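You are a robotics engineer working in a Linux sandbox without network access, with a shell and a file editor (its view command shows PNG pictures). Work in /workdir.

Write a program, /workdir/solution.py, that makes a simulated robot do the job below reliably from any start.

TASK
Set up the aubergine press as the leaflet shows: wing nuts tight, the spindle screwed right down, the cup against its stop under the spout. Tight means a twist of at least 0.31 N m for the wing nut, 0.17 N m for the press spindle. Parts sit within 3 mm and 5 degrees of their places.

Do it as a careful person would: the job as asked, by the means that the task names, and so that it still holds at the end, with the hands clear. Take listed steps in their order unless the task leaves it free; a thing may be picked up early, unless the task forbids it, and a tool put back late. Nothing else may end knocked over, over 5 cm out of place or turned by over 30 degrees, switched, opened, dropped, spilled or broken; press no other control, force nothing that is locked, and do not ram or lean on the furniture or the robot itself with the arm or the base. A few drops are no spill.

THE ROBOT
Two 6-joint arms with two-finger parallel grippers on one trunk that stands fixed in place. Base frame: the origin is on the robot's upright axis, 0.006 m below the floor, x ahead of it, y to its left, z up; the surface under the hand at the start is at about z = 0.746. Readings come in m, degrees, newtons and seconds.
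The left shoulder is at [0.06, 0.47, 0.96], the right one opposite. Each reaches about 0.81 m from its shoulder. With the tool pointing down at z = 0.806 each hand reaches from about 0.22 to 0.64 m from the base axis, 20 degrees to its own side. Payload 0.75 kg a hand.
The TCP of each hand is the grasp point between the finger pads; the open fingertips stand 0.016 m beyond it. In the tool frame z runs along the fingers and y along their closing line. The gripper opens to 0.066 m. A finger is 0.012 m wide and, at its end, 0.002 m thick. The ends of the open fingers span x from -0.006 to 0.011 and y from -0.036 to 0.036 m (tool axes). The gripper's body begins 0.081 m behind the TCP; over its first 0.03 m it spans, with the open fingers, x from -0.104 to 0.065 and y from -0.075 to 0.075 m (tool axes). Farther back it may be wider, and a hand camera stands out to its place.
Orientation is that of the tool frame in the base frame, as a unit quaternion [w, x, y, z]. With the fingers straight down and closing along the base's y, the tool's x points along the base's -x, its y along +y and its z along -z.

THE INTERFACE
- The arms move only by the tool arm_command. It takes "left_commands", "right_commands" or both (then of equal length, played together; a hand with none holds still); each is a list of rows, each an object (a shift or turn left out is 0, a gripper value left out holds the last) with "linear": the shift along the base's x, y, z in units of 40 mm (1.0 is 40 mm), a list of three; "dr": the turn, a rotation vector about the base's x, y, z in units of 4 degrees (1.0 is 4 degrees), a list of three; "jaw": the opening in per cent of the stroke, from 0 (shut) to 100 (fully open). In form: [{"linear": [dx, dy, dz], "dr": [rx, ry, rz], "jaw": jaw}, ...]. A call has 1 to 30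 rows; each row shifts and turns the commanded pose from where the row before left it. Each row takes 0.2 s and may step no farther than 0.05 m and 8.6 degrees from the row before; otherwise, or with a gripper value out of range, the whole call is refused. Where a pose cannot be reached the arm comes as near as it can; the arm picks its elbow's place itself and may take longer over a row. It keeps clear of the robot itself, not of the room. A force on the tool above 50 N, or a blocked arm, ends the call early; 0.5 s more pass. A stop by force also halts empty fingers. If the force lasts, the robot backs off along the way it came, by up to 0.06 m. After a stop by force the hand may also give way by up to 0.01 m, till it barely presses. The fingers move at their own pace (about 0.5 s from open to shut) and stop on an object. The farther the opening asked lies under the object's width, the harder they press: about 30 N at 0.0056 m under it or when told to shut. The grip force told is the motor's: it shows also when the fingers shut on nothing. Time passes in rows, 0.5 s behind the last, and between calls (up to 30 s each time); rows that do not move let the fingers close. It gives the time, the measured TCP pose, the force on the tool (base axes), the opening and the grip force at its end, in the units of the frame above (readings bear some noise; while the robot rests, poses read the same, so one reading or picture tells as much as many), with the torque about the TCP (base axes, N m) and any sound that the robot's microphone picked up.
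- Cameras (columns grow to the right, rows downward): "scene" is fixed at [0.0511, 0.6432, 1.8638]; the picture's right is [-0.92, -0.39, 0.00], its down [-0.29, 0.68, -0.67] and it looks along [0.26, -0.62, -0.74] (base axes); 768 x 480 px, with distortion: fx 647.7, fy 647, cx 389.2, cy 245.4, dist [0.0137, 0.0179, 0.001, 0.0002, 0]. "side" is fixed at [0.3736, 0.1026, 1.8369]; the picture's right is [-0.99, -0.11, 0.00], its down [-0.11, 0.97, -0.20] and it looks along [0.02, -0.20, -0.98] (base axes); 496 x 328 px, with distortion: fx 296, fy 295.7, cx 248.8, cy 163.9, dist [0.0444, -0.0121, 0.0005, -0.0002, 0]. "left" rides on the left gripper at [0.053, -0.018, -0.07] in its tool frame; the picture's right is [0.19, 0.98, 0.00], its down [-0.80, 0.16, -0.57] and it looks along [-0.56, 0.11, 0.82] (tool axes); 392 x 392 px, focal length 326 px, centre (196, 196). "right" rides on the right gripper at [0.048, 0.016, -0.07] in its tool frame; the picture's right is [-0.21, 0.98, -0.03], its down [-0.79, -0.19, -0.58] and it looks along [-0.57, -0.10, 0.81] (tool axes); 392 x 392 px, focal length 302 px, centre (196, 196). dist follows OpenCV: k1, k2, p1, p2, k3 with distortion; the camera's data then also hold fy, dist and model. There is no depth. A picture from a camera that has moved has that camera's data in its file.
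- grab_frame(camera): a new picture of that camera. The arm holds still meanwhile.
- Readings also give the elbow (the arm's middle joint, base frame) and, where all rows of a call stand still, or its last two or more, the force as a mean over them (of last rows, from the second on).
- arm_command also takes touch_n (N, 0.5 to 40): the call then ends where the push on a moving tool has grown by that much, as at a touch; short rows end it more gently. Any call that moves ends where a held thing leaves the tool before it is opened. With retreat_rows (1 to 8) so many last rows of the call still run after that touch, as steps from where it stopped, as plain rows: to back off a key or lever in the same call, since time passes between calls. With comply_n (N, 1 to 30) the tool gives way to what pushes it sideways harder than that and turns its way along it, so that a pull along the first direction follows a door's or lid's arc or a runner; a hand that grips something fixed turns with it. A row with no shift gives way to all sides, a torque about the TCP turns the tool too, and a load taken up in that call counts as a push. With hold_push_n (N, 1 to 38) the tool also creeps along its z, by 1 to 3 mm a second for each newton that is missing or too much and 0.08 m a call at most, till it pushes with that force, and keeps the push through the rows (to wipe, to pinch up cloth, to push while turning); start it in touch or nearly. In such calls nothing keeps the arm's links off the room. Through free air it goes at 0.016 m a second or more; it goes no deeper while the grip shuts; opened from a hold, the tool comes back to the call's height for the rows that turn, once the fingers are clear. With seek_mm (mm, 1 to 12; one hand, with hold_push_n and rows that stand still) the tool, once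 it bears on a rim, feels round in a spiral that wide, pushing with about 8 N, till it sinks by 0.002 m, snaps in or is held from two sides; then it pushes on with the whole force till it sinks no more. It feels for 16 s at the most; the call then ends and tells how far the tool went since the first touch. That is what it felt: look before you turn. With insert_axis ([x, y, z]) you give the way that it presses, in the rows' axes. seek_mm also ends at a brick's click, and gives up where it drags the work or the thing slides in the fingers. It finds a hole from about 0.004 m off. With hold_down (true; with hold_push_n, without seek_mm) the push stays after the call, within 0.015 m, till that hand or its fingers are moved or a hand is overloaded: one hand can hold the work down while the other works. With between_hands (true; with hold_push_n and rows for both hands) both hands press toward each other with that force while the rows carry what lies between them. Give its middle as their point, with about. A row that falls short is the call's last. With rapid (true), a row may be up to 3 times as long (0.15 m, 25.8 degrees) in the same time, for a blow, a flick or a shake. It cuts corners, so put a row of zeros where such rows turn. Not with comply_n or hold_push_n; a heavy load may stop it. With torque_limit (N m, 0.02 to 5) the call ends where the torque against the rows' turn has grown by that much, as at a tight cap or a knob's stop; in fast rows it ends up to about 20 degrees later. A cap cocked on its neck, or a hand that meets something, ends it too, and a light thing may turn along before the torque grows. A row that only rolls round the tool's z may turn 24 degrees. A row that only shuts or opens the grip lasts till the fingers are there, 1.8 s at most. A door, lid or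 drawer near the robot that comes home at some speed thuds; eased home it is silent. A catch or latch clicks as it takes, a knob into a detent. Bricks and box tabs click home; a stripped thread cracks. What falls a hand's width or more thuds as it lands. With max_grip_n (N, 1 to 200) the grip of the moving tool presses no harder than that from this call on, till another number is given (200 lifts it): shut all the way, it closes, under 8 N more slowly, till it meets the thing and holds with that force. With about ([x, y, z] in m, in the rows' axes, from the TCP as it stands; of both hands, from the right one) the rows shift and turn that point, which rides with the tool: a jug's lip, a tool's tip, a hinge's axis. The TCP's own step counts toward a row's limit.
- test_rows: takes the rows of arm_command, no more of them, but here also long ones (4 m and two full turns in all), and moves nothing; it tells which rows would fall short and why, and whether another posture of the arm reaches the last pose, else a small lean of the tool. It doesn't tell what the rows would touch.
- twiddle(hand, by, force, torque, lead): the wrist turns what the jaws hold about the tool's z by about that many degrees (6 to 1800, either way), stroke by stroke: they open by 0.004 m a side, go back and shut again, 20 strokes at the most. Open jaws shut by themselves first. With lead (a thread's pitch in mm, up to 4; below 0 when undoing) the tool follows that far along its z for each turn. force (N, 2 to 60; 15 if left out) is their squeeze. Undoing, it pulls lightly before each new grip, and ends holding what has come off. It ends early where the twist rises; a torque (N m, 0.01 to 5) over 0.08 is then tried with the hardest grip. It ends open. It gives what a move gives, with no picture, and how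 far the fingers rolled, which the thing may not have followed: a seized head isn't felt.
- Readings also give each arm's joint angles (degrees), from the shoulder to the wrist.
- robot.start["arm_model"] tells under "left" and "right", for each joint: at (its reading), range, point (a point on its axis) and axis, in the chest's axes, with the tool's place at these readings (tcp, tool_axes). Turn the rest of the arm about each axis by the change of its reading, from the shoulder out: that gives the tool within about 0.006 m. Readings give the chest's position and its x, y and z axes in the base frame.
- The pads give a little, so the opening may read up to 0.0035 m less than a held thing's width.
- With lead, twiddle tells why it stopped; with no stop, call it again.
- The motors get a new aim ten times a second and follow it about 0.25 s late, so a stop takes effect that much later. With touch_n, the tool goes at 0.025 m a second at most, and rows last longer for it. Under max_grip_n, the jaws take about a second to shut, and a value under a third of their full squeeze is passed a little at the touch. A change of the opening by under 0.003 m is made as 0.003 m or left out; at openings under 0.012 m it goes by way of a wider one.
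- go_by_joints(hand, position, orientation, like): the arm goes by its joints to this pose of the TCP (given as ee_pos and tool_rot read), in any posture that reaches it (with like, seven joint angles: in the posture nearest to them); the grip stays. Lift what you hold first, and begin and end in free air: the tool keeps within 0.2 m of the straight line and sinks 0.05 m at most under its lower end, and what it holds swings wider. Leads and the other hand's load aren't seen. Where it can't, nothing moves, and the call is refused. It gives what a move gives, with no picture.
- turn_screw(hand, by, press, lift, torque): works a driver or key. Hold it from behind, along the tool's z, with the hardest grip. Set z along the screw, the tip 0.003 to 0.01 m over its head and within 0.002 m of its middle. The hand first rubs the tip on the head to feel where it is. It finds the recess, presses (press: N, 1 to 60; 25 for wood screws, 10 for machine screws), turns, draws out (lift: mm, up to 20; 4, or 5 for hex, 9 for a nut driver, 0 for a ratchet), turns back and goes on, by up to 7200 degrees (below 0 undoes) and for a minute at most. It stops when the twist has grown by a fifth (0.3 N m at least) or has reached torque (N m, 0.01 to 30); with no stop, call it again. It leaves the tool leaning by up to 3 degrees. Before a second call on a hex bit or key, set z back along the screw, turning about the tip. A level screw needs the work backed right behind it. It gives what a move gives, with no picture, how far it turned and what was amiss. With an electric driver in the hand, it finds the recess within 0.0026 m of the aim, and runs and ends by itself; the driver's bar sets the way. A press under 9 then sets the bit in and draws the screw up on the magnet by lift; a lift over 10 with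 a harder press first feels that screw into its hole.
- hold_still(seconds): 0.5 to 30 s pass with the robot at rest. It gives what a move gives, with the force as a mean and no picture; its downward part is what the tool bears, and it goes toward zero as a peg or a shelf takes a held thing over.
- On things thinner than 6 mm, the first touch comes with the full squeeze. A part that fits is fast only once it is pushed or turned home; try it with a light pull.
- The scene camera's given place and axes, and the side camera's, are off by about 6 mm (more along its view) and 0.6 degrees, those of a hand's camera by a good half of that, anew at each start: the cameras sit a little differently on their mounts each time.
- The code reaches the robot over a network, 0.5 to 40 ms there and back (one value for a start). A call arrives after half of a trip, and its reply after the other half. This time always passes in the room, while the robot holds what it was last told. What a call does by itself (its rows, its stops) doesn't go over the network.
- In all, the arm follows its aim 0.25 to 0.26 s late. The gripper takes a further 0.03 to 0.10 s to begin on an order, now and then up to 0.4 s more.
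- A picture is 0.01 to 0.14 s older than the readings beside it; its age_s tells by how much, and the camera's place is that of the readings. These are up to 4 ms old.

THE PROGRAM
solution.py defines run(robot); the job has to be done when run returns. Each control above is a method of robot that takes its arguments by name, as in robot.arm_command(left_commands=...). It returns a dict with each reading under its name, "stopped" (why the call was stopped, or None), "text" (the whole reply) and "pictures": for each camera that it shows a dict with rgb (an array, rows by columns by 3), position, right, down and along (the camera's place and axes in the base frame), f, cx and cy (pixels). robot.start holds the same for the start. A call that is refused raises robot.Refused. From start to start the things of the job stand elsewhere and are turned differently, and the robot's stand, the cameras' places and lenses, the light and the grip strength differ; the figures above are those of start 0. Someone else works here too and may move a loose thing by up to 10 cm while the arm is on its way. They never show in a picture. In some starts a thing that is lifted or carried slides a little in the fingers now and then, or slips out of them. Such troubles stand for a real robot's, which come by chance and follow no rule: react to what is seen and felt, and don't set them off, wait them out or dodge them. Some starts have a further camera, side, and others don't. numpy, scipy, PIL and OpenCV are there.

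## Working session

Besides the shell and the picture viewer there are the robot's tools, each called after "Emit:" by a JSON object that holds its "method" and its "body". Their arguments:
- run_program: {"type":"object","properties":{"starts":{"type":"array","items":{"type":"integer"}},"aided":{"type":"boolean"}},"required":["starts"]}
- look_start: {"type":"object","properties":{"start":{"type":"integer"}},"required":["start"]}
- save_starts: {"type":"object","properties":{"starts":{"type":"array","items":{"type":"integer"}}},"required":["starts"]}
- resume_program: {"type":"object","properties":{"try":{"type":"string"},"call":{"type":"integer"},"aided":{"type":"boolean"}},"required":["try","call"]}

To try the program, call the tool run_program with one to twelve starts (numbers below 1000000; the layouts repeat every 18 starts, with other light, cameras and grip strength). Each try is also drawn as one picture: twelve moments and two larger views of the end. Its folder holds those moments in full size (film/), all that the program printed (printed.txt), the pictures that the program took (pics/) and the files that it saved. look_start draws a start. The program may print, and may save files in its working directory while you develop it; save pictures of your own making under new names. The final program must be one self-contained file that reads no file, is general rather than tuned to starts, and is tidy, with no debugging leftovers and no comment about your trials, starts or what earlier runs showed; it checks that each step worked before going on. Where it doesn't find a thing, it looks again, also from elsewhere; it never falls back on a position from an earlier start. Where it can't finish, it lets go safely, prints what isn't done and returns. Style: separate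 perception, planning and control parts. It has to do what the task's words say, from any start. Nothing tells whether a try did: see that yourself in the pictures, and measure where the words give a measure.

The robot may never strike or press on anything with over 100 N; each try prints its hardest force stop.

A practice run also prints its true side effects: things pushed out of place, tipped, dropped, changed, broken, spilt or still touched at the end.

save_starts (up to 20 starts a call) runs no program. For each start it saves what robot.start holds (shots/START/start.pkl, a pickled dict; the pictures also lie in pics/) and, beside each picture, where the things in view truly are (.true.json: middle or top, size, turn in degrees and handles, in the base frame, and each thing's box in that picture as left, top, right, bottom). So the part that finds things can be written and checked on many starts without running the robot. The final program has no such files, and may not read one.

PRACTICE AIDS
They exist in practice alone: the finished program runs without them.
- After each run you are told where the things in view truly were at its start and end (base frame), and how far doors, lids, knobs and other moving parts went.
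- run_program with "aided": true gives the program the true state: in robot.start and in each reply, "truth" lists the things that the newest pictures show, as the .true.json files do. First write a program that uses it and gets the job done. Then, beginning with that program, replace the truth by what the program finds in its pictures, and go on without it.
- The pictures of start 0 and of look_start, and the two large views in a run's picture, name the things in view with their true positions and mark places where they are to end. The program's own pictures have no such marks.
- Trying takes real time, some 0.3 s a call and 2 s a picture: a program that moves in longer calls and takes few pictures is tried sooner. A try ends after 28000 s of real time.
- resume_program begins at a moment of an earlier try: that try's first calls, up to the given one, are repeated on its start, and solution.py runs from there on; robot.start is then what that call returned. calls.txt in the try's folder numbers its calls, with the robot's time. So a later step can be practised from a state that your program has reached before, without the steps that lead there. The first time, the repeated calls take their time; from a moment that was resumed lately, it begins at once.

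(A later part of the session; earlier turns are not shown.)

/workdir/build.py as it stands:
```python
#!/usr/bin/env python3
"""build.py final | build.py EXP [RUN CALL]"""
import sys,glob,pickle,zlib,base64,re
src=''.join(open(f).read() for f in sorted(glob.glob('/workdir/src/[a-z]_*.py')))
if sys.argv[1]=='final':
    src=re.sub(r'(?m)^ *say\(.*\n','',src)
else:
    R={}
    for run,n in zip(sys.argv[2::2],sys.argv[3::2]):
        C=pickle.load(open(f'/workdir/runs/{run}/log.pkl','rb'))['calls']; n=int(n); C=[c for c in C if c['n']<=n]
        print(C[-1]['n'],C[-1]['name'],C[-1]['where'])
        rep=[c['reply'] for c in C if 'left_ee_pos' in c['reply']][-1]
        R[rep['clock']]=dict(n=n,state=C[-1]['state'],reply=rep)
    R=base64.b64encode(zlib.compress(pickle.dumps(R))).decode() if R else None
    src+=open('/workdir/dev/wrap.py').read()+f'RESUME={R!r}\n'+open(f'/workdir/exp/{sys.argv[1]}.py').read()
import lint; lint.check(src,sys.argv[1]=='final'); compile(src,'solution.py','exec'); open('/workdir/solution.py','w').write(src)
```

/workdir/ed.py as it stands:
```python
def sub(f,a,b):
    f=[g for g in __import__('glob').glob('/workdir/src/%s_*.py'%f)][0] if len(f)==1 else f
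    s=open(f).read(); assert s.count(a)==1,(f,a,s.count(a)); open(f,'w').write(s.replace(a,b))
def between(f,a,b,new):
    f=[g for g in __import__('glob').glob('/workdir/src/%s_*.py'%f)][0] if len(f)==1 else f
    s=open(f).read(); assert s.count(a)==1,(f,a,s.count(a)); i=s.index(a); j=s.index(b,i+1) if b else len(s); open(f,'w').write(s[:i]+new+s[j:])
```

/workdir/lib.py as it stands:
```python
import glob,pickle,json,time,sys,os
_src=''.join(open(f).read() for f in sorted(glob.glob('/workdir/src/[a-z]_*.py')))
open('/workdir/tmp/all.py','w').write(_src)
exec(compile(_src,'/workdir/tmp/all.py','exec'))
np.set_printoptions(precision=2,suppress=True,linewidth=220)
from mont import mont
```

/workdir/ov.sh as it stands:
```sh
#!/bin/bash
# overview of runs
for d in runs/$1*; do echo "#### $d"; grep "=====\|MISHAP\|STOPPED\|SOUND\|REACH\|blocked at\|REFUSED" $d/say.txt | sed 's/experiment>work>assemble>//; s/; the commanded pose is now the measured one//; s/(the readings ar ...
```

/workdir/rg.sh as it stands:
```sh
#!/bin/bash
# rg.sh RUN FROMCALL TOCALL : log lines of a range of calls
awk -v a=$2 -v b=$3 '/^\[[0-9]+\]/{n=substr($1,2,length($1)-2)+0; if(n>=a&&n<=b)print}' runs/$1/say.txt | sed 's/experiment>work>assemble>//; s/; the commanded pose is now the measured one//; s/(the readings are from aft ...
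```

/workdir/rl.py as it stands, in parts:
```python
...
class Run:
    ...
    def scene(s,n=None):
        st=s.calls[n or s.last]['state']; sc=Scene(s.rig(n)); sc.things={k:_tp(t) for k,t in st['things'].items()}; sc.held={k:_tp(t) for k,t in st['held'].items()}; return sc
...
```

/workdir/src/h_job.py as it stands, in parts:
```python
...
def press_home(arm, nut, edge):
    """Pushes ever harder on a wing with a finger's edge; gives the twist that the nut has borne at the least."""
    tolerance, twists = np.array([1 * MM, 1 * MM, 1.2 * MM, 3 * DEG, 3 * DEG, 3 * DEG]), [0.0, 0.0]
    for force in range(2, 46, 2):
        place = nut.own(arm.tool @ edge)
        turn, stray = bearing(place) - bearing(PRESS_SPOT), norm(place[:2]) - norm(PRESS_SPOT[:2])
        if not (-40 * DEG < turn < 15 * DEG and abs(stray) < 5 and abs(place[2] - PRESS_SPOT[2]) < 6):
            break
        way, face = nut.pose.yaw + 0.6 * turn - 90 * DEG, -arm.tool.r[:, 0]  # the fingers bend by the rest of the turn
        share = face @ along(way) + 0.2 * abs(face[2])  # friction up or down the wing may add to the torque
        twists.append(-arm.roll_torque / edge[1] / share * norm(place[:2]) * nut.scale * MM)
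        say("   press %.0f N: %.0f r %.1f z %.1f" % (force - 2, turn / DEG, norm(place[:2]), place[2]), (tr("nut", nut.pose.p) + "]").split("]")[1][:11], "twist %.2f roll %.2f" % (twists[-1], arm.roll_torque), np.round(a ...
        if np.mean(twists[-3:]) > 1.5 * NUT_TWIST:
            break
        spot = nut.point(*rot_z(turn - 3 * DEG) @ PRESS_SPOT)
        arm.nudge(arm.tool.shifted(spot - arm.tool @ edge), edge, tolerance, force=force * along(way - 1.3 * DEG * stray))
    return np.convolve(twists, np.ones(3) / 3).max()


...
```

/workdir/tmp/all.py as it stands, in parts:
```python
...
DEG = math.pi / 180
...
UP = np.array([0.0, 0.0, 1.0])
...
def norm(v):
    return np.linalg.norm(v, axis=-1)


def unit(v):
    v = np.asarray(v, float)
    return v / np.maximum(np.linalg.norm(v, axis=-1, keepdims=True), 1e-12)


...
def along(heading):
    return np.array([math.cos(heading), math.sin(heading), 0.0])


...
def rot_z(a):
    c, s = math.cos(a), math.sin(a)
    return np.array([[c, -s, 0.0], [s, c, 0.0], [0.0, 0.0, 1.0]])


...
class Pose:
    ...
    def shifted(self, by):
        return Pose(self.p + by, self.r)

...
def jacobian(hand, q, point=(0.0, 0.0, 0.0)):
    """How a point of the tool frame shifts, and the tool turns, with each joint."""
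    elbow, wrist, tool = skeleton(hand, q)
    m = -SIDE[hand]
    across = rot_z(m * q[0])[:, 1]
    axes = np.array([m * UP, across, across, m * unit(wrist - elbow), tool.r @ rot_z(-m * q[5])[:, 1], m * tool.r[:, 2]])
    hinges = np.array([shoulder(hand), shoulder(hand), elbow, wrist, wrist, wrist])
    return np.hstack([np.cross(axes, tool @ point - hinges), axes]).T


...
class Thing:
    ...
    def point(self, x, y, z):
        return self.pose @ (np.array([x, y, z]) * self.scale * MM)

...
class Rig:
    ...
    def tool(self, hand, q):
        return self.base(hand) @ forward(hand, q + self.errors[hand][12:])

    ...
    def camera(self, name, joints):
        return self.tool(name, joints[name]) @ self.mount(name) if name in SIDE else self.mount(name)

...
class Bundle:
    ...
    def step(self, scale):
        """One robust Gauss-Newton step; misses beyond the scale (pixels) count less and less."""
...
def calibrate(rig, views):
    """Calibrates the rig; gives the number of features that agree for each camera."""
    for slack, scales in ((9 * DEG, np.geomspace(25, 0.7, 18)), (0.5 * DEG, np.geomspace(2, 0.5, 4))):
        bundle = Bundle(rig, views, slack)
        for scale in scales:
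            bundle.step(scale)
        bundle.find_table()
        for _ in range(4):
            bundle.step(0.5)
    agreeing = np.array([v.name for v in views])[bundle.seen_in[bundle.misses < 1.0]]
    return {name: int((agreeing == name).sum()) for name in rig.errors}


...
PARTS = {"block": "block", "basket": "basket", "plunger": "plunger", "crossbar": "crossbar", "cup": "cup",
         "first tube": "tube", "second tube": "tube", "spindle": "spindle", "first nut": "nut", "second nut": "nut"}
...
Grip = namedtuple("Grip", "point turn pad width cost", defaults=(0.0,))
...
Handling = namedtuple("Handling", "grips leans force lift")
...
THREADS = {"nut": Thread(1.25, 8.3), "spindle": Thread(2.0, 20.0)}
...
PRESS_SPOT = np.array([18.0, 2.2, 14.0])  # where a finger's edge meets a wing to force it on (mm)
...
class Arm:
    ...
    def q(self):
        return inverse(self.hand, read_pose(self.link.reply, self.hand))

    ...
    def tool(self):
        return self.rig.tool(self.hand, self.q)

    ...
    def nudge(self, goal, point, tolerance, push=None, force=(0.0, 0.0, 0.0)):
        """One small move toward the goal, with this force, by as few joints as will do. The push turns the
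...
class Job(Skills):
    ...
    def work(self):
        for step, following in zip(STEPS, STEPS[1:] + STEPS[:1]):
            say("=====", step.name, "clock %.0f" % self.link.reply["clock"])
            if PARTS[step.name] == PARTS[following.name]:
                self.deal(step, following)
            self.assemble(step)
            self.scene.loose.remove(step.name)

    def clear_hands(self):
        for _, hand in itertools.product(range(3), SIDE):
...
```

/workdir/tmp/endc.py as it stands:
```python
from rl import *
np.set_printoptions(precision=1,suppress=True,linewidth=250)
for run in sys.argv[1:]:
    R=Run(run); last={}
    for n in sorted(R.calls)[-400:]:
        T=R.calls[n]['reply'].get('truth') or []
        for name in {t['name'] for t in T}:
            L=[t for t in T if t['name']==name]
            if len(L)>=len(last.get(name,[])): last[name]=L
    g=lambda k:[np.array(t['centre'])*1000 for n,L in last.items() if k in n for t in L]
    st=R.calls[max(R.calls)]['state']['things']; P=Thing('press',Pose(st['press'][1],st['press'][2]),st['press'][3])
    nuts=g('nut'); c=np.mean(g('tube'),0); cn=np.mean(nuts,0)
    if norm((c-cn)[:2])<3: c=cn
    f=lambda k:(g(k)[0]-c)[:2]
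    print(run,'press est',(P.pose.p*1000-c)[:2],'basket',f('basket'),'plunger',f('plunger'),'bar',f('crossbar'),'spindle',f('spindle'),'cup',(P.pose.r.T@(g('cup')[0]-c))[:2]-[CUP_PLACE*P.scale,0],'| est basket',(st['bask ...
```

```bash
cd /workdir && cat > tmp/slips.py <<'E'
from rl import *
np.set_printoptions(precision=3,suppress=True,linewidth=250)
for run,n in (('014_start0',599),('014_start16',225),('014_start6',347),('022_start22',1816),('022_start28',72),('029_start19',389),('029_start19',419),('029_start25',382)):
    R=Run(run); h=R.calls[n-1]['state']['held']
    kind=list(h.values())[0][0] if h else None
    print('##',run,n,kind)
    for m in range(n-3,n+3):
        c=R.calls[m]; r=c['reply']
        if 'clock' not in r or c['name']=='grab_frame': continue
        hand='left' if 'left hand' in R.calls[n]['reply']['stopped'] else 'right'
        p=np.array(R.calls[n]['reply'][hand+'_ee_pos'])
        T=sorted([t for t in (r.get('truth') or []) if kind is None or kind in t['name']],key=lambda t:norm(np.array(t['centre'])-p))[:1]
        print('  ',m,r['clock'],c['where'].split('>')[-5:-1],r[hand+'_ee_pos'],r[hand+'_opening'],[(t['name'],t['centre'],t['tilt'],t['foot_top_z']) for t in T])
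E
./py tmp/slips.py
```

```text
## 014_start0 599 nut
   596 1324.5 ['bring', 'take', 'reach', 'settle'] [0.4968, 0.1649, 0.7673] 0.0377 [('wing nut', [0.497, 0.165, 0.758], 0, [0.746, 0.769])]
   597 1325.4 ['bring', 'take', 'reach', 'settle'] [0.4976, 0.1648, 0.7676] 0.0377 [('wing nut', [0.497, 0.165, 0.758], 0, [0.746, 0.769])]
   598 1326.5 ['assemble', 'bring', 'take', 'grasp'] [0.4977, 0.165, 0.7676] 0.0172 [('wing nut', [0.498, 0.164, 0.758], 0, [0.746, 0.769])]
   599 1329.0 ['take', 'lift', 'slide', 'travel'] [0.4998, 0.1646, 0.7958] 0.0 [('wing nut', [0.493, 0.166, 0.758], 0, [0.746, 0.769])]
   600 1329.8 ['lift', 'slide', 'travel', 'follow'] [0.5, 0.1646, 0.7958] 0.0 [('wing nut', [0.493, 0.166, 0.758], 0, [0.746, 0.769])]
   601 1330.7 ['experiment', 'work', 'assemble', 'make_safe'] [0.5, 0.1645, 0.7957] 0.0 [('wing nut', [0.493, 0.166, 0.758], 0, [0.746, 0.769])]
## 014_start16 225 tube
   222 464.9 ['bring', 'take', 'reach', 'settle'] [0.5843, -0.376, 0.9109] 0.0398 [('spacer tube', [0.582, -0.368, 0.847], 0, [0.768, 0.927])]
   223 465.9 ['bring', 'take', 'reach', 'settle'] [0.5845, -0.376, 0.9131] 0.0398 [('spacer tube', [0.582, -0.368, 0.847], 0, [0.768, 0.927])]
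   224 467.0 ['assemble', 'bring', 'take', 'grasp'] [0.5844, -0.3765, 0.9132] 0.0188 [('spacer tube', [0.581, -0.369, 0.847], 0, [0.768, 0.927])]
   225 469.8 ['take', 'lift', 'slide', 'travel'] [0.5833, -0.3764, 0.9574] 0.0 [('spacer tube', [0.581, -0.369, 0.847], 0, [0.768, 0.927])]
   226 470.6 ['lift', 'slide', 'travel', 'follow'] [0.5832, -0.3763, 0.9572] 0.0 [('spacer tube', [0.581, -0.369, 0.847], 0, [0.768, 0.927])]
   227 471.5 ['experiment', 'work', 'assemble', 'make_safe'] [0.5833, -0.3763, 0.9572] 0.0 [('spacer tube', [0.581, -0.369, 0.847], 0, [0.768, 0.927])]
## 014_start6 347 crossbar
   344 674.7 ['take', 'lift', 'slide', 'travel'] [0.4412, -0.3137, 0.7848] 0.0342 [('crossbar', [0.426, -0.279, 0.774], 1, [0.765, 0.784])]
   345 676.5 ['take', 'lift', 'slide', 'travel'] [0.4425, -0.3121, 0.7924] 0.0342 [('crossbar', [0.428, -0.278, 0.782], 0, [0.772, 0.792])]
   347 678.9 ['bring', 'insert', 'move', 'travel'] [0.4752, -0.255, 0.8735] 0.0 [('crossbar', [0.444, -0.26, 0.746], 0, [0.737, 0.755])]
   348 679.7 ['insert', 'move', 'travel', 'follow'] [0.4731, -0.253, 0.8749] 0.0 [('crossbar', [0.444, -0.26, 0.746], 0, [0.737, 0.755])]
   349 680.6 ['experiment', 'work', 'assemble', 'make_safe'] [0.4732, -0.2529, 0.875] 0.0 [('crossbar', [0.444, -0.26, 0.746], 0, [0.737, 0.755])]
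## 022_start22 1816 cup
   1813 2890.3 ['assemble', 'bring', 'take', 'grasp'] [0.7182, 0.225, 0.7767] 0.0542 [('drip cup', [0.72, 0.218, 0.762], 0, [0.742, 0.782])]
   1814 2892.6 ['persist', '<lambda', '', 'travel'] [0.7161, 0.2256, 0.8016] 0.0538 [('drip cup', [0.717, 0.219, 0.787], 0, [0.767, 0.808])]
   1816 2898.2 ['persist', '<lambda', '', 'travel'] [0.6924, 0.234, 0.8617] 0.0304 [('drip cup', [0.715, 0.205, 0.762], 0, [0.742, 0.782])]
   1817 2899.0 ['<lambda', '', 'travel', 'follow'] [0.6928, 0.2338, 0.862] 0.0144 [('drip cup', [0.715, 0.205, 0.762], 0, [0.742, 0.782])]
   1818 2899.9 ['experiment', 'work', 'assemble', 'make_safe'] [0.6927, 0.2336, 0.8619] 0.0 [('drip cup', [0.715, 0.205, 0.762], 0, [0.742, 0.782])]
## 022_start28 72 basket
   69 167.8 ['persist', '<lambda', '', 'travel'] [0.4902, 0.2146, 0.8155] 0.0242 [('press basket', [0.449, 0.197, 0.775], 0, [0.737, 0.813])]
   70 168.7 ['bring', 'take', 'reach', 'settle'] [0.49, 0.2141, 0.8134] 0.0242 [('press basket', [0.449, 0.197, 0.775], 0, [0.737, 0.813])]
   71 169.8 ['assemble', 'bring', 'take', 'grasp'] [0.4899, 0.2139, 0.8135] 0.0039 [('press basket', [0.449, 0.198, 0.775], 0, [0.737, 0.814])]
   72 173.1 ['persist', '<lambda', '', 'travel'] [0.4895, 0.2149, 0.8471] 0.0 [('press basket', [0.454, 0.194, 0.775], 0, [0.737, 0.813])]
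   73 173.8 ['<lambda', '', 'travel', 'follow'] [0.4893, 0.2151, 0.8469] 0.0 [('press basket', [0.454, 0.194, 0.775], 0, [0.737, 0.813])]
   74 174.7 ['experiment', 'work', 'assemble', 'make_safe'] [0.4892, 0.2152, 0.8468] 0.0 [('press basket', [0.454, 0.194, 0.775], 0, [0.737, 0.813])]
## 029_start19 389 crossbar
   386 740.1 ['persist', '<lambda', '', 'travel'] [0.3164, 0.0616, 0.7977] 0.032 [('crossbar', [0.303, 0.044, 0.785], 1, [0.776, 0.794])]
   387 741.9 ['persist', '<lambda', '', 'travel'] [0.3185, 0.059, 0.8052] 0.032 [('crossbar', [0.305, 0.041, 0.792], 0, [0.784, 0.801])]
   389 744.5 ['persist', '<lambda', '', 'travel'] [0.3889, 0.0648, 0.9134] 0.0 [('crossbar', [0.353, 0.036, 0.758], 0, [0.749, 0.766])]
   390 745.3 ['<lambda', '', 'travel', 'follow'] [0.3875, 0.0649, 0.9137] 0.0 [('crossbar', [0.353, 0.036, 0.758], 0, [0.749, 0.766])]
   391 746.2 ['experiment', 'work', 'assemble', 'make_safe'] [0.3893, 0.0643, 0.914] 0.0 [('crossbar', [0.353, 0.036, 0.758], 0, [0.749, 0.766])]
## 029_start19 419 crossbar
   416 793.3 ['bring', 'take', 'reach', 'settle'] [0.3589, 0.0427, 0.7714] 0.0541 [('crossbar', [0.353, 0.036, 0.758], 0, [0.749, 0.766])]
   417 794.2 ['bring', 'take', 'reach', 'settle'] [0.3584, 0.0433, 0.7701] 0.0541 [('crossbar', [0.353, 0.036, 0.758], 0, [0.749, 0.766])]
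   418 795.4 ['assemble', 'bring', 'take', 'grasp'] [0.3584, 0.0433, 0.7701] 0.032 [('crossbar', [0.353, 0.036, 0.758], 0, [0.749, 0.766])]
   419 798.7 ['persist', '<lambda', '', 'travel'] [0.357, 0.0447, 0.8025] 0.0 [('crossbar', [0.35, 0.038, 0.758], 0, [0.749, 0.766])]
   420 799.5 ['<lambda', '', 'travel', 'follow'] [0.3566, 0.045, 0.8024] 0.0 [('crossbar', [0.35, 0.038, 0.758], 0, [0.749, 0.766])]
   421 800.4 ['experiment', 'work', 'assemble', 'make_safe'] [0.3565, 0.0451, 0.8024] 0.0 [('crossbar', [0.35, 0.038, 0.758], 0, [0.749, 0.766])]
## 029_start25 382 crossbar
   379 744.2 ['assemble', 'bring', 'take', 'grasp'] [0.4246, -0.3259, 0.7722] 0.0312 [('crossbar', [0.404, -0.312, 0.752], 0, [0.743, 0.76])]
   380 747.3 ['persist', '<lambda', '', 'travel'] [0.4204, -0.3249, 0.804] 0.0312 [('crossbar', [0.401, -0.313, 0.782], 1, [0.773, 0.791])]
   382 749.9 ['persist', '<lambda', '', 'travel'] [0.4504, -0.2929, 0.8583] 0.0 [('crossbar', [0.418, -0.303, 0.751], 0, [0.743, 0.76])]
   383 750.7 ['<lambda', '', 'travel', 'follow'] [0.4506, -0.2924, 0.8589] 0.0 [('crossbar', [0.418, -0.303, 0.751], 0, [0.743, 0.76])]
   384 751.6 ['experiment', 'work', 'assemble', 'make_safe'] [0.4507, -0.2924, 0.859] 0.0 [('crossbar', [0.418, -0.303, 0.751], 0, [0.743, 0.76])]
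```

```bash
cd /workdir && sed -n '/def engage/,/def centre/p' src/h_job.py && python3 build.py final && awk 'length>120{print FILENAME":"FNR": "length": "$0}' solution.py; wc solution.py; cat lint.py
```

```text
    def engage(self, hand):
        """Rights the held thing and turns it into its thread; tells whether it then withstands a light pull."""
        arm = self.arms[hand]
        now = arm.tool @ self.scene.held[hand].pose
        upright = self.tool_for(hand, Pose(now.p, rot_z(now.yaw)))
        if now.tilt > 1 * DEG:
            arm.slide(upright.shifted(-1.5 * MM * UP), 0.2)
            say("righted from %.1f to %.1f" % (now.tilt / DEG, (arm.tool @ self.scene.held[hand].pose).tilt / DEG), tr(self.scene.held[hand].kind, now.p))
        angle = -self.plan.room_to_turn(hand, now.p)
        arm.swing(now.p, angle, upright.turned(angle * UP, now.p).shifted(-3 * MM * UP), 0.5)
        low = arm.tool
        try:
            arm.slide(low.shifted(10 * MM * UP), 0.2)
        except Halted:
            return True
        risen = arm.tool.p[2] - low.p[2]
        say("engage %.0f risen %.1f" % (angle / DEG, risen / MM), tr(self.scene.held[hand].kind, now.p), arm.opening)
        arm.relax()
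        return risen < 5 * MM

    def centre(self, hand, spot):
ATTR? {'detectAndCompute', '_replace', 'pt'}
unused set()
long [168, 893, 986, 993, 1016, 2023]
solution.py:168: 121:     axes = np.array([m * UP, across, across, m * unit(wrist - elbow), tool.r @ rot_z(-m * q[5])[:, 1], m * tool.r[:, 2]])
solution.py:893: 121: GOOD_FIT = {"press": 0.55, "leaflet": 0.4, "block": 0.58, "crossbar": 0.66, "basket": 0.55, "plunger": 0.55, "cup": 0.55,
solution.py:986: 121: Stance.__doc__ = """The hand that screws a thing, the tool's lean, and the heading from which its strokes are counted."""
solution.py:993: 121:     "crossbar": Handling([Grip((-x, 0, 9), 0, 4, 34, 0.02 * x) for x in (0, 14, 28)], (20, 30, 38, 44, 49, 10), 200, 35),
solution.py:1016: 123:     zs, sections = (-80, -55, -35, 16), np.array([(-24, 31, 6, 26), (-24, 31, 5.5, 26), (-19, 25, 3.5, 22), (-3, 9, 0, 2)])
solution.py:2023: 122:         arm.nudge(arm.tool.shifted(spot - arm.tool @ edge), edge, tolerance, force=force * along(way - 1.3 * DEG * stray))
  2188  13133 108952 solution.py
import ast,builtins,symtable,re,numpy,cv2,math,itertools,scipy.ndimage,scipy.sparse
def check(src,final):
    tree=ast.parse(src); top=symtable.symtable(src,'s','exec'); G={s.get_name() for s in top.get_symbols() if s.is_assigned() or s.is_imported() or s.is_namespace()}|set(dir(builtins))
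    def walk(t):
        for s in t.get_symbols():
            if s.is_global() and s.is_referenced() and s.get_name() not in G: print('UNDEFINED',s.get_name(),t.get_name())
        for c in t.get_children(): walk(c)
    walk(top)
    D=set(); U=set(); defs=set()
    for n in ast.walk(tree):
        if isinstance(n,(ast.FunctionDef,ast.ClassDef)): D.add(n.name); defs.add(n.name)
        if isinstance(n,ast.Attribute): (D if isinstance(n.ctx,ast.Store) else U).add(n.attr)
        if isinstance(n,ast.ClassDef):
            for b in n.body:
                if isinstance(b,ast.Assign): D|={x.id for t in b.targets for x in ast.walk(t) if isinstance(x,ast.Name)}
    for m in re.finditer(r'namedtuple\("\w+", "([^"]*)"',src): D|=set(m.group(1).split())
    for o in (numpy,numpy.ndarray,numpy.linalg,cv2,math,itertools,dict,list,set,str,scipy.ndimage,scipy.sparse,numpy.random.Generator,numpy.random,numpy.ufunc): D|=set(dir(o))
    D|=set('as_rotvec from_matrix from_quat as_matrix as_quat equations neighbors simplices Refused start grab_frame x extract_stack b64decode decompress format_exc extract_tb __traceback__ time process_time loads'.split())
    if U-D: print('ATTR?',U-D)
    if final:
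        N={n.id for n in ast.walk(tree) if isinstance(n,ast.Name) and isinstance(n.ctx,ast.Load)}|U
        print('unused',(defs|G-set(dir(builtins)))-N-{'__init__','__matmul__','run'}); print('long',[i+1 for i,l in enumerate(src.splitlines()) if len(l)>120])
```

```bash
cd /workdir && cat > tmp/e2.py <<'E'
from ed import *
sub('a','''    across = rot_z(m * q[0])[:, 1]
    axes = np.array([m * UP, across, across, m * unit(wrist - elbow), tool.r @ rot_z(-m * q[5])[:, 1], m * tool.r[:, 2]])
''','''    across, wrist_bend = rot_z(m * q[0])[:, 1], tool.r @ rot_z(-m * q[5])[:, 1]
    axes = np.array([m * UP, across, across, m * unit(wrist - elbow), wrist_bend, m * tool.r[:, 2]])
''')
sub('e','''GOOD_FIT = {"press": 0.55, "leaflet": 0.4, "block": 0.58, "crossbar": 0.66, "basket": 0.55, "plunger": 0.55, "cup": 0.55,
            "tube": 0.5, "spindle": 0.52, "nut": 0.54}''','''GOOD_FIT = {"press": 0.55, "leaflet": 0.4, "block": 0.58, "crossbar": 0.66, "basket": 0.55, "plunger": 0.55,
            "cup": 0.55, "tube": 0.5, "spindle": 0.52, "nut": 0.54}''')
sub('f','''"""The hand that screws a thing, the tool's lean, and the heading from which its strokes are counted."""''','''"""The hand that screws a thing, the tool's lean, and the heading from which strokes are counted."""''')
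sub('f','''    "crossbar": Handling([Grip((-x, 0, 9), 0, 4, 34, 0.02 * x) for x in (0, 14, 28)], (20, 30, 38, 44, 49, 10), 200, 35),''','''    "crossbar": Handling([Grip((-x, 0, 9), 0, 4, 34, 0.02 * x) for x in (0, 14, 28)],
                         (20, 30, 38, 44, 49, 10), 200, 35),''')
sub('f','''    zs, sections = (-80, -55, -35, 16), np.array([(-24, 31, 6, 26), (-24, 31, 5.5, 26), (-19, 25, 3.5, 22), (-3, 9, 0, 2)])
    points = []
''','''    zs, points = (-80, -55, -35, 16), []
    sections = np.array([(-24, 31, 6, 26), (-24, 31, 5.5, 26), (-19, 25, 3.5, 22), (-3, 9, 0, 2)])
''')
sub('h','''        spot = nut.point(*rot_z(turn - 3 * DEG) @ PRESS_SPOT)
        arm.nudge(arm.tool.shifted(spot - arm.tool @ edge), edge, tolerance, force=force * along(way - 1.3 * DEG * stray))
''','''        goal = arm.tool.shifted(nut.point(*rot_z(turn - 3 * DEG) @ PRESS_SPOT) - arm.tool @ edge)
        arm.nudge(goal, edge, tolerance, force=force * along(way - 1.3 * DEG * stray))
''')
sub('c','''    """Calibrates the rig; gives the number of features that agree for each camera."""''','''    """Calibrates the rig: first with loosely matched features, then with closely matched ones."""''')
sub('c','''    agreeing = np.array([v.name for v in views])[bundle.seen_in[bundle.misses < 1.0]]
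    return {name: int((agreeing == name).sum()) for name in rig.errors}
''','')
sub('i','''            self.scene.loose.remove(step.name)
''','''            self.scene.loose.remove(step.name)
            print(f"The {step.name} is {'tight' if PARTS[step.name] in THREADS else 'in place'}.")
''')
E
./py tmp/e2.py; python3 build.py final; python3 build.py all; free -m
```

```text
ATTR? {'_replace', 'detectAndCompute', 'pt'}
unused set()
long []
ATTR? {'_replace', 'detectAndCompute', 'pt'}
               total        used        free      shared  buff/cache   available
Mem:            3983         406        3508          13         314        3577
Swap:              0           0           0
```

Emit:
{"method": "run_program", "body": {"starts": [39,40,45,47,48,49,50,51], "aided": true}}

```text
start 39: the program ran to its end; ended at 2561 s after 1564 calls; force stops 0; side effects: none; picture: runs/030_start39/film.png
truly, at the start (base frame, m): press basket middle [0.425, 0.126, 0.773], turned -99.0 degrees; wooden plunger middle [0.556, 0.109, 0.756], turned -90.0 degrees; spacer tube middle [0.541, -0.276, 0.844], turned 108.0 degrees; spacer tube middle [0.549, -0.353, 0.844], turned 123.0 degrees; crossbar middle [0.331, -0.251, 0.742], turned -83.0 degrees; drip cup middle [0.682, 0.294, 0.753], turned -100.0 degrees; wing nut middle [0.59, 0.233, 0.744], turned -103.0 degrees; wing nut middle [0.476, 0.308, 0.744], turned -123.0 degrees; press spindle middle [0.558, -0.405, 0.786], turned 75.0 degrees
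truly, at the end (base frame, m): press basket middle [0.556, -0.08, 0.846], turned -98.0 degrees; wooden plunger middle [0.555, -0.082, 0.881], turned -48.0 degrees; spacer tube middle [0.543, -0.171, 0.828], turned 57.0 degrees; spacer tube middle [0.567, 0.01, 0.828], turned 31.0 degrees; crossbar middle [0.555, -0.08, 0.915], turned -97.0 degrees; drip cup middle [0.45, -0.066, 0.769], turned -112.0 degrees; wing nut middle [0.543, -0.171, 0.932], turned -61.0 degrees; wing nut middle [0.567, 0.009, 0.932], turned -121.0 degrees; press spindle middle [0.555, -0.08, 0.952], turned -57.0 degrees
The basket is in place.
The plunger is in place.
The first tube is in place.
The second tube is in place.
The crossbar is in place.
The first nut is tight.
The second nut is tight.
The spindle is tight.
The cup is in place.
DONE

start 40: the program ran to its end; ended at 2663 s after 1552 calls; force stops 0; side effects: none; picture: runs/030_start40/film.png
truly, at the start (base frame, m): press basket middle [0.452, 0.128, 0.782], turned -129.0 degrees; wooden plunger middle [0.673, 0.119, 0.765], turned -112.0 degrees; spacer tube middle [0.623, -0.338, 0.852], turned 167.0 degrees; spacer tube middle [0.606, -0.385, 0.852], turned 152.0 degrees; crossbar middle [0.416, -0.405, 0.751], turned -81.0 degrees; drip cup middle [0.72, 0.219, 0.762], turned -99.0 degrees; wing nut middle [0.48, 0.242, 0.753], turned -101.0 degrees; wing nut middle [0.574, 0.221, 0.753], turned -95.0 degrees; press spindle middle [0.605, -0.487, 0.795], turned -155.0 degrees
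truly, at the end (base frame, m): press basket middle [0.578, -0.103, 0.854], turned 101.0 degrees; wooden plunger middle [0.576, -0.103, 0.889], turned -171.0 degrees; spacer tube middle [0.563, -0.192, 0.836], turned 179.0 degrees; spacer tube middle [0.591, -0.013, 0.836], turned 72.0 degrees; crossbar middle [0.577, -0.102, 0.924], turned 81.0 degrees; drip cup middle [0.474, -0.087, 0.778], turned -99.0 degrees; wing nut middle [0.563, -0.192, 0.94], turned 100.0 degrees; wing nut middle [0.591, -0.013, 0.94], turned -127.0 degrees; press spindle middle [0.577, -0.102, 0.96], turned -110.0 degrees
The basket is in place.
The plunger is in place.
The first tube is in place.
The second tube is in place.
The crossbar is in place.
The first nut is tight.
The second nut is tight.
The spindle is tight.
The cup is in place.
DONE

start 45: the program ran to its end; ended at 2620 s after 1579 calls; force stops 1, the hardest at 50 N; side effects: none; picture: runs/030_start45/film.png
truly, at the start (base frame, m): press basket middle [0.527, 0.127, 0.785], turned -65.0 degrees; wooden plunger middle [0.66, 0.046, 0.769], turned -95.0 degrees; spacer tube middle [0.576, -0.331, 0.854], turned 102.0 degrees; spacer tube middle [0.571, -0.363, 0.854], turned -37.0 degrees; crossbar middle [0.374, -0.39, 0.755], turned -80.0 degrees; drip cup middle [0.703, 0.176, 0.766], turned -60.0 degrees; wing nut middle [0.452, 0.176, 0.757], turned -51.0 degrees; wing nut middle [0.427, 0.131, 0.757], turned -135.0 degrees; press spindle middle [0.526, -0.45, 0.798], turned 128.0 degrees; peg block middle [0.556, -0.4, 0.773], turned -121.0 degrees
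truly, at the end (base frame, m): press basket middle [0.543, -0.125, 0.856], turned -108.0 degrees; wooden plunger middle [0.544, -0.124, 0.89], turned -167.0 degrees; spacer tube middle [0.526, -0.211, 0.838], turned 119.0 degrees; spacer tube middle [0.56, -0.038, 0.838], turned -127.0 degrees; crossbar middle [0.543, -0.124, 0.923], turned 79.0 degrees; drip cup middle [0.443, -0.104, 0.782], turned -80.0 degrees; wing nut middle [0.525, -0.211, 0.939], turned -24.0 degrees; wing nut middle [0.559, -0.038, 0.939], turned -49.0 degrees; press spindle middle [0.543, -0.124, 0.958], turned -81.0 degrees; peg block middle [0.556, -0.4, 0.773], turned -121.0 degrees
The basket is in place.
The plunger is in place.
The first tube is in place.
The second tube is in place.
The crossbar is in place.
The first nut is tight.
The second nut is tight.
The spindle is tight.
The cup is in place.
DONE

start 47: the program ran to its end; ended at 2725 s after 1654 calls; force stops 0; side effects: none; picture: runs/030_start47/film.png
truly, at the start (base frame, m): press basket middle [0.39, 0.181, 0.786], turned -95.0 degrees; wooden plunger middle [0.649, 0.132, 0.769], turned -65.0 degrees; spacer tube middle [0.641, -0.331, 0.851], turned 114.0 degrees; spacer tube middle [0.631, -0.385, 0.851], turned 49.0 degrees; crossbar middle [0.466, -0.331, 0.757], turned -93.0 degrees; drip cup middle [0.612, 0.276, 0.767], turned -36.0 degrees; wing nut middle [0.424, 0.326, 0.759], turned -91.0 degrees; wing nut middle [0.531, 0.258, 0.759], turned -76.0 degrees; press spindle middle [0.629, -0.435, 0.797], turned -68.0 degrees
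truly, at the end (base frame, m): press basket middle [0.563, -0.057, 0.853], turned -139.0 degrees; wooden plunger middle [0.563, -0.056, 0.886], turned -46.0 degrees; spacer tube middle [0.564, -0.141, 0.836], turned 131.0 degrees; spacer tube middle [0.564, 0.027, 0.836], turned -141.0 degrees; crossbar middle [0.563, -0.058, 0.917], turned -90.0 degrees; drip cup middle [0.467, -0.057, 0.782], turned -18.0 degrees; wing nut middle [0.564, -0.141, 0.933], turned -121.0 degrees; wing nut middle [0.564, 0.027, 0.933], turned -31.0 degrees; press spindle middle [0.563, -0.058, 0.952], turned 151.0 degrees
The basket is in place.
The plunger is in place.
The first tube is in place.
The second tube is in place.
The crossbar is in place.
The first nut is tight.
The second nut is tight.
The spindle is tight.
The cup is in place.
DONE

start 48: the program ran to its end; ended at 2617 s after 1570 calls; force stops 0; side effects: none; picture: runs/030_start48/film.png
truly, at the start (base frame, m): press basket middle [0.491, 0.196, 0.778], turned -65.0 degrees; wooden plunger middle [0.702, 0.18, 0.762], turned -96.0 degrees; spacer tube middle [0.571, -0.245, 0.843], turned -167.0 degrees; spacer tube middle [0.576, -0.282, 0.843], turned 90.0 degrees; crossbar middle [0.381, -0.374, 0.749], turned -109.0 degrees; drip cup middle [0.576, 0.215, 0.76], turned -67.0 degrees; wing nut middle [0.497, 0.328, 0.752], turned -96.0 degrees; wing nut middle [0.636, 0.301, 0.752], turned -158.0 degrees; press spindle middle [0.615, -0.358, 0.79], turned 150.0 degrees
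truly, at the end (base frame, m): press basket middle [0.563, -0.06, 0.845], turned -123.0 degrees; wooden plunger middle [0.564, -0.06, 0.877], turned -93.0 degrees; spacer tube middle [0.552, -0.142, 0.828], turned -84.0 degrees; spacer tube middle [0.575, 0.022, 0.828], turned 112.0 degrees; crossbar middle [0.564, -0.06, 0.908], turned 82.0 degrees; drip cup middle [0.469, -0.047, 0.774], turned -20.0 degrees; wing nut middle [0.575, 0.022, 0.923], turned 131.0 degrees; wing nut middle [0.552, -0.143, 0.923], turned -151.0 degrees; press spindle middle [0.564, -0.06, 0.942], turned 61.0 degrees
The basket is in place.
The plunger is in place.
The first tube is in place.
The second tube is in place.
The crossbar is in place.
The first nut is tight.
The second nut is tight.
The spindle is tight.
The cup is in place.
DONE

start 49: the program ran to its end; ended at 2479 s after 1496 calls; force stops 0; side effects: none; picture: runs/030_start49/film.png
truly, at the start (base frame, m): press basket middle [0.422, 0.184, 0.788], turned -102.0 degrees; wooden plunger middle [0.553, 0.226, 0.771], turned -109.0 degrees; spacer tube middle [0.572, -0.237, 0.855], turned 151.0 degrees; spacer tube middle [0.567, -0.302, 0.855], turned 74.0 degrees; crossbar middle [0.379, -0.224, 0.758], turned -76.0 degrees; drip cup middle [0.644, 0.364, 0.768], turned -45.0 degrees; wing nut middle [0.436, 0.278, 0.76], turned -97.0 degrees; wing nut middle [0.492, 0.292, 0.76], turned -106.0 degrees; press spindle middle [0.614, -0.368, 0.8], turned 13.0 degrees; peg block middle [0.588, -0.316, 0.775], turned -64.0 degrees
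truly, at the end (base frame, m): press basket middle [0.551, -0.032, 0.857], turned -26.0 degrees; wooden plunger middle [0.552, -0.031, 0.891], turned -173.0 degrees; spacer tube middle [0.558, 0.055, 0.84], turned -167.0 degrees; spacer tube middle [0.544, -0.118, 0.84], turned 102.0 degrees; crossbar middle [0.551, -0.031, 0.924], turned 85.0 degrees; drip cup middle [0.45, -0.022, 0.784], turned -101.0 degrees; wing nut middle [0.543, -0.118, 0.94], turned -174.0 degrees; wing nut middle [0.558, 0.056, 0.94], turned -30.0 degrees; press spindle middle [0.551, -0.031, 0.959], turned 0.0 degrees
The basket is in place.
The plunger is in place.
The first tube is in place.
The second tube is in place.
The crossbar is in place.
The first nut is tight.
The second nut is tight.
The spindle is tight.
The cup is in place.
DONE

start 50: the program ran to its end; ended at 2598 s after 1526 calls; force stops 3, the hardest at 50 N; side effects: none; picture: runs/030_start50/film.png
truly, at the start (base frame, m): press basket middle [0.465, 0.197, 0.771], turned -139.0 degrees; wooden plunger middle [0.636, 0.17, 0.754], turned -124.0 degrees; spacer tube middle [0.548, -0.324, 0.839], turned 163.0 degrees; spacer tube middle [0.522, -0.364, 0.839], turned -27.0 degrees; crossbar middle [0.369, -0.275, 0.741], turned -98.0 degrees; drip cup middle [0.68, 0.279, 0.752], turned -124.0 degrees; wing nut middle [0.375, 0.243, 0.743], turned -70.0 degrees; wing nut middle [0.568, 0.201, 0.743], turned -76.0 degrees; press spindle middle [0.512, -0.431, 0.783], turned 139.0 degrees
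truly, at the end (base frame, m): press basket middle [0.554, -0.033, 0.841], turned 168.0 degrees; wooden plunger middle [0.554, -0.033, 0.874], turned -160.0 degrees; spacer tube middle [0.546, -0.12, 0.823], turned 110.0 degrees; spacer tube middle [0.56, 0.053, 0.823], turned -79.0 degrees; crossbar middle [0.553, -0.032, 0.907], turned 86.0 degrees; drip cup middle [0.453, -0.026, 0.767], turned -137.0 degrees; wing nut middle [0.547, -0.12, 0.923], turned -171.0 degrees; wing nut middle [0.56, 0.054, 0.923], turned -61.0 degrees; press spindle middle [0.553, -0.032, 0.942], turned -163.0 degrees
The basket is in place.
The plunger is in place.
The first tube is in place.
The second tube is in place.
The crossbar is in place.
The first nut is tight.
The second nut is tight.
The spindle is tight.
The cup is in place.
DONE

start 51: the program ran to its end; ended at 2678 s after 1561 calls; force stops 0; side effects: none; picture: runs/030_start51/film.png
truly, at the start (base frame, m): press basket middle [0.39, 0.061, 0.774], turned -88.0 degrees; wooden plunger middle [0.657, 0.092, 0.757], turned -68.0 degrees; spacer tube middle [0.583, -0.295, 0.842], turned -116.0 degrees; spacer tube middle [0.607, -0.326, 0.842], turned -108.0 degrees; crossbar middle [0.45, -0.332, 0.744], turned -141.0 degrees; drip cup middle [0.538, 0.186, 0.755], turned -128.0 degrees; wing nut middle [0.453, 0.208, 0.746], turned -70.0 degrees; wing nut middle [0.643, 0.224, 0.746], turned -72.0 degrees; press spindle middle [0.619, -0.414, 0.786], turned 82.0 degrees
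truly, at the end (base frame, m): press basket middle [0.566, -0.076, 0.844], turned 151.0 degrees; wooden plunger middle [0.566, -0.076, 0.877], turned -104.0 degrees; spacer tube middle [0.576, 0.01, 0.826], turned 180.0 degrees; spacer tube middle [0.555, -0.164, 0.826], turned -3.0 degrees; crossbar middle [0.566, -0.076, 0.91], turned -97.0 degrees; drip cup middle [0.465, -0.065, 0.77], turned -160.0 degrees; wing nut middle [0.555, -0.163, 0.926], turned 122.0 degrees; wing nut middle [0.575, 0.01, 0.926], turned -126.0 degrees; press spindle middle [0.566, -0.076, 0.946], turned 174.0 degrees
The basket is in place.
The plunger is in place.
The first tube is in place.
The second tube is in place.
The crossbar is in place.
The first nut is tight.
The second nut is tight.
The spindle is tight.
The cup is in place.
DONE
```

```bash
cd /workdir && cp -r src src_v30 && ./ov.sh 030 1400; for d in runs/030_start*; do echo $d $(grep "engage\|===== spindle\|righted" $d/say.txt | grep -v STOPPED | awk '{if($2=="=====")printf("| SP "); else if($2=="righted") printf("R%s>%s(t%s) ",$4,$6,$13); else printf("%s(t%s) ",$5,$12)}') "TW" $(grep TWIST $d/say.txt | awk '{print $3}'); done; ./py tmp/endc.py $(ls runs | grep ^030)
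```

```text
#### runs/030_start39
[59] basket 112 | [152] plunger 310 | [206] first tube 404 | [261] second tube 519 | [317] crossbar 620 | [373] first nut 710 | [698] second nut 1126 | [707] REACH failed [ 0.19 1.24 -28.74] | [1079] spindle 1646 | [1515] cup 2458
#### runs/030_start40
[59] basket 116 | [249] plunger 487 | [267] STOPPED (left hand): the held thing left the tool bring>hoist>lift>slide | [268] MISHAP the left arm was stopped: (left hand): the held thing left the tool | [374] first tube 716 | [423] second tube 815 | [473] crossbar 907 | [524] first nut 1002 | [838] second nut 1454 | [1148] spindle 1895 | [1500] cup 2557
#### runs/030_start45
[59] basket 115 | [155] plunger 315 | [253] first tube 505 | [303] second tube 606 | [354] crossbar 702 | [411] first nut 801 | [443] STOPPED (right hand): 50 N bring>insert>enter>lower>nudge | [721] second nut 1194 | [1082] spindle 1690 | [1096] STOPPED (right hand): the held thing left the tool bring>hoist>lift>slide | [1097] MISHAP the right arm was stopped: (right hand): the held thing left the tool | [1502] cup 2475
#### runs/030_start47
[59] basket 113 | [149] plunger 312 | [204] first tube 413 | [300] second tube 596 | [353] crossbar 694 | [409] first nut 788 | [810] second nut 1313 | [1221] spindle 1858 | [1602] cup 2622
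#### runs/030_start48
[59] basket 112 | [151] plunger 321 | [198] first tube 410 | [295] second tube 603 | [344] crossbar 702 | [397] first nut 795 | [689] second nut 1177 | [1011] STOPPED (right hand): the arm was blocked (hand on something outside) tighten>screw_nut>force_on>press_home>nudge | [1012] MISHAP the right arm was stopped: (right hand): the arm was blocked (hand on something outside) | [1059] STOPPED (right hand): the arm was blocked (hand on something outside) tighten>screw_nut>force_on>press_home>nudge | [1060] MISHAP the right arm was stopped: (right hand): the arm was blocked (hand on something outside) | [1116] spindle 1750 | [1506] cup 2492
#### runs/030_start49
[59] basket 114 | [110] plunger 242 | [181] STOPPED (right hand): the held thing left the tool bring>insert>move | [182] MISHAP the right arm was stopped: (right hand): the held thing left the tool | [193] first tube 385 | [285] second tube 562 | [335] crossbar 659 | [391] first nut 758 | [691] second nut 1152 | [1068] spindle 1668 | [1444] cup 2375
#### runs/030_start50
[59] basket 116 | [162] plunger 324 | [231] first tube 451 | [318] STOPPED (left hand): the arm was blocked bring>insert>slide | [319] MISHAP the left arm was stopped: (left hand): the arm was blocked | [321] STOPPED (left hand): 50 N make_safe>put_back>insert>move x3 | [373] MISHAP the tube can't be drawn nearer | [417] second tube 782 | [475] crossbar 891 | [530] first nut 991 | [806] second nut 1358 | [1119] spindle 1789 | [1471] cup 2487
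#### runs/030_start51
[59] basket 116 | [172] plunger 369 | [224] first tube 463 | [279] STOPPED (left hand): the held thing left the tool bring>hoist>lift>slide | [280] MISHAP the left arm was stopped: (left hand): the held thing left the tool | [350] second tube 713 | [410] crossbar 824 | [463] first nut 921 | [827] second nut 1419 | [1163] spindle 1888 | [1513] cup 2578
runs/030_start39 1.8(t0) R1.2>0.1(t0) 0.3(t0) | SP R1.6>0.1(t0) 0.4(t0) TW 0.48 0.47
runs/030_start40 R1.3>0.2(t0) 0.5(t0) R1.2>0.3(t0) 0.3(t0) | SP R1.7>0.1(t1) 0.2(t0) TW 0.32 0.47 0.53
runs/030_start45 0.2(t0) R1.2>0.3(t0) 0.2(t0) | SP R1.8>0.2(t0) 0.2(t0) TW 0.44 0.51
runs/030_start47 0.5(t0) R1.0>0.2(t0) 0.0(t0) | SP R1.7>0.3(t2) 0.1(t0) TW 0.01 0.36 0.50 0.03 0.47
runs/030_start48 0.8(t0) R1.2>0.2(t0) 0.2(t0) | SP R1.0>0.6(t0) 0.3(t0) TW 0.48 0.49
runs/030_start49 R1.6>0.2(t0) 0.6(t0) R1.5>0.0(t0) 0.2(t0) | SP R1.7>0.1(t1) 0.2(t0) TW 0.42 0.05 0.48
runs/030_start50 0.2(t0) R1.5>0.1(t0) 0.2(t0) | SP R1.7>0.1(t2) 0.3(t0) TW 0.45 0.50
runs/030_start51 3.2(t0) R1.2>0.2(t0) 0.2(t0) | SP R1.5>0.2(t1) 0.2(t0) TW 0.06 0.33 0.47 0.51
030_start39 press est [2.  0.5] basket [1. 1.] plunger [ 0. -1.] bar [0. 1.] spindle [0. 1.] cup [-1.2  1.2] | est basket [3.  1.3] est plunger [ 3.1 -0.8]
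030_start40 press est [0.2 3.9] basket [ 1.  -0.5] plunger [-1.  -0.5] bar [0.  0.5] spindle [0.  0.5] cup [ 0.2 -0.9] | est basket [1.7 2.4] est plunger [0.8 3.7]
030_start45 press est [3.6 1.8] basket [ 1.  -0.5] plunger [2.  0.5] bar [1.  0.5] spindle [1.  0.5] cup [0.4 1.1] | est basket [3.5 1.6] est plunger [5.1 2. ]
030_start47 press est [3.2 1.9] basket [-1.  0.] plunger [-1.  1.] bar [-1. -1.] spindle [-1. -1.] cup [0.4 0.4] | est basket [1.2 1.6] est plunger [2.1 2.7]
030_start48 press est [-3.7  1.5] basket [-0.5  0.5] plunger [0.5 0.5] bar [0.5 0.5] spindle [0.5 0.5] cup [0.5 0.5] | est basket [-4.1  2.6] est plunger [-3.1  1.6]
030_start49 press est [-3.1  1.6] basket [ 0.5 -1. ] plunger [1.5 0. ] bar [0.5 0. ] spindle [0.5 0. ] cup [-0.4  0.7] | est basket [-1.1  1.2] est plunger [0.6 1.9]
030_start50 press est [ 1.7 -0.6] basket [0.5 0. ] plunger [0.5 0. ] bar [-0.5  1. ] spindle [-0.5  1. ] cup [-0.5 -0.5] | est basket [ 3.2 -1.4] est plunger [ 2.8 -0.2]
030_start51 press est [1.1 3.1] basket [1.  0.5] plunger [1.  0.5] bar [1.  0.5] spindle [1.  0.5] cup [-0.2 -0. ] | est basket [1.5 3.5] est plunger [2.2 3.6]
```

```bash
cd /workdir && ./rg.sh 030_start50 231 417 | cut -c1-230
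```

```text
[231] fit#103 press [229, 231] q0.80 n617 d [ 0.09 0.26 -0.23] [ 0. -0. 0.01]
[231] fit#104 basket [229, 231] q0.79 n221 d [ 0.93 -0.66 0.21] [ 0. 0. -0.]
[231] fit#105 plunger [229, 231] q0.80 n134 d [0.65 0.07 0.47] [ 0.01 -0.3 0. ]
[231] CHECK plunger [ 0.56 -0.19 0.26] tilt 0.3 [0.554, -0.033, 0.874] yaw -160.0 tilt 0 z [0.852, 0.896]
[231] ===== first tube clock 451
[231] deal [2.48 2.47]
[231] LEG first tube right 0.39 relay lean 50 cant 0 ((0, 0, 140), 0)
[235] fit#106 tube [235] q0.81 n102 d [-0.12 -0.27 0.09] [-0.29 -0.18 -0. ]
[237] fit#107 tube [235, 237] q0.82 n151 d [ 0.27 -0.11 -0.16] [0.11 0.2 0. ]
[241] fit#108 tube [241] q0.70 n48 d [-0.2 -0.2 0.14] [ 0.24 -0.22 0. ]
[245] opening 17.5 for 19.0
[246] load 0.9 [0.522, -0.365, 0.88] yaw -26.0 tilt 0 z [0.805, 0.956]
[247] fit#109 tube right [247] q0.52 n23 d [-1.56 0.37 -1.27] [-0.05 0.85 -0.02]
[258] fit#110 tube right [252, 254, 256] q0.85 n137 d [ 1.18 -0.24 1.73] [ 0.19 -1.29 -0.21]
[269] left 0.2 [0.287, 0.042, 0.808] yaw -44.0 tilt 1 z [0.732, 0.883]
[274] LEG first tube left 0.32 lean 50 cant 0 ((0, 0, 140), 0)
[280] fit#111 tube [280] q0.76 n102 d [-1.19 0.78 -0.05] [ 0.07 -0.03 0. ]
[282] fit#112 tube [280, 282] q0.80 n147 d [-0.06 -0.19 0.32] [-0.02 0.05 0. ]
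[286] fit#113 tube [286] q0.70 n44 d [ 0.01 -0.23 0.03] [-0.04 -0.26 -0. ]
[289] opening 17.7 for 19.0
[290] load 0.5 [0.286, 0.042, 0.851] yaw -44.0 tilt 0 z [0.776, 0.927]
[291] fit#114 tube left [291] q0.61 n22 d [ 0.14 -0.5 -0.03] [0.01 0.26 0.22]
[302] fit#115 press [295, 297, 300] q0.78 n91 d [-0.39 -0.04 -0.38] [-0. -0. 0.15]
[302] fit#116 tube left [295, 297, 300] q0.84 n138 d [-0.17 0.01 0.28] [ 0.09 -0.11 -0.11]
[316] left 25.2 [0.559, 0.054, 0.857] yaw -73.0 tilt 0 z [0.781, 0.932]
[318] STOPPED row 11 (left hand): the arm was blocked bring>insert>slide>persist><lambda>>travel>follow
[319] MISHAP the left arm was stopped: row 11 (left hand): the arm was blocked
[321] STOPPED row 5 (left hand): the force on the tool passed its limit at 50 N make_safe>put_back>insert>move>persist><lambda>>travel>follow
[323] STOPPED row 4 (left hand): the force on the tool passed its limit at 50 N make_safe>put_back>insert>move>persist><lambda>>travel>follow
[325] STOPPED row 4 (left hand): the force on the tool passed its limit at 50 N make_safe>put_back>insert>move>persist><lambda>>travel>follow
[359] fit#117 press [357, 359] q0.75 n998 d [0.15 0.25 0.58] [ 0. -0. -0.12]
[359] fit#118 tube [357, 359] q0.61 n169 d [0.19 2.07 1.06] [-2.1 -2.16 -0. ]
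[359] CHECK first tube [-0.27 0.28 -8.29] tilt 0.1 [0.559, 0.054, 0.823] yaw -70.0 tilt 0 z [0.748, 0.898]
[359] LEG first tube left 0.23 lean 50 cant 0 ((0, 0, 140), 0)
[362] fit#119 tube [362] q0.54 n84 d [0.25 1.63 0.05] [-0.23 -0.02 -0. ]
[364] fit#120 tube [362, 364] q0.52 n125 d [-0.06 -0.94 0.13] [ 0.31 -0.05 0. ]
[368] fit#121 tube [368] q0.30 n39 d [-0.01 -0.68 -0.32] [-0.16 -0.02 -0. ]
[371] opening 17.7 for 19.0
[372] TOO HEAVY [-1.19 0.1 4.4 ] [0.559, 0.054, 0.827] yaw -76.0 tilt 0 z [0.752, 0.903]
[373] MISHAP the tube can't be drawn nearer
[384] fit#122 tube left [377, 380, 382] q0.63 n134 d [-2.62 -1.2 -1.11] [-0.25 0.12 0.46]
[407] left 2.4 [0.56, 0.053, 0.823] yaw -79.0 tilt 0 z [0.748, 0.898]
[417] fit#123 press [415, 417] q0.77 n1117 d [0.09 0.05 0.2 ] [ 0. -0. -0.]
[417] fit#124 tube [415, 417] q0.76 n177 d [-0.92 -0.67 5.58] [-0.27 0.4 0. ]
[417] CHECK first tube [ 0.53 -0.74 -0.32] tilt 0.2 [0.56, 0.053, 0.823] yaw -78.0 tilt 0 z [0.748, 0.898]
[417] ===== second tube clock 782
[417] LEG second tube right 0.24 lean 50 cant 0 ((0, 0, 140), 0)
```

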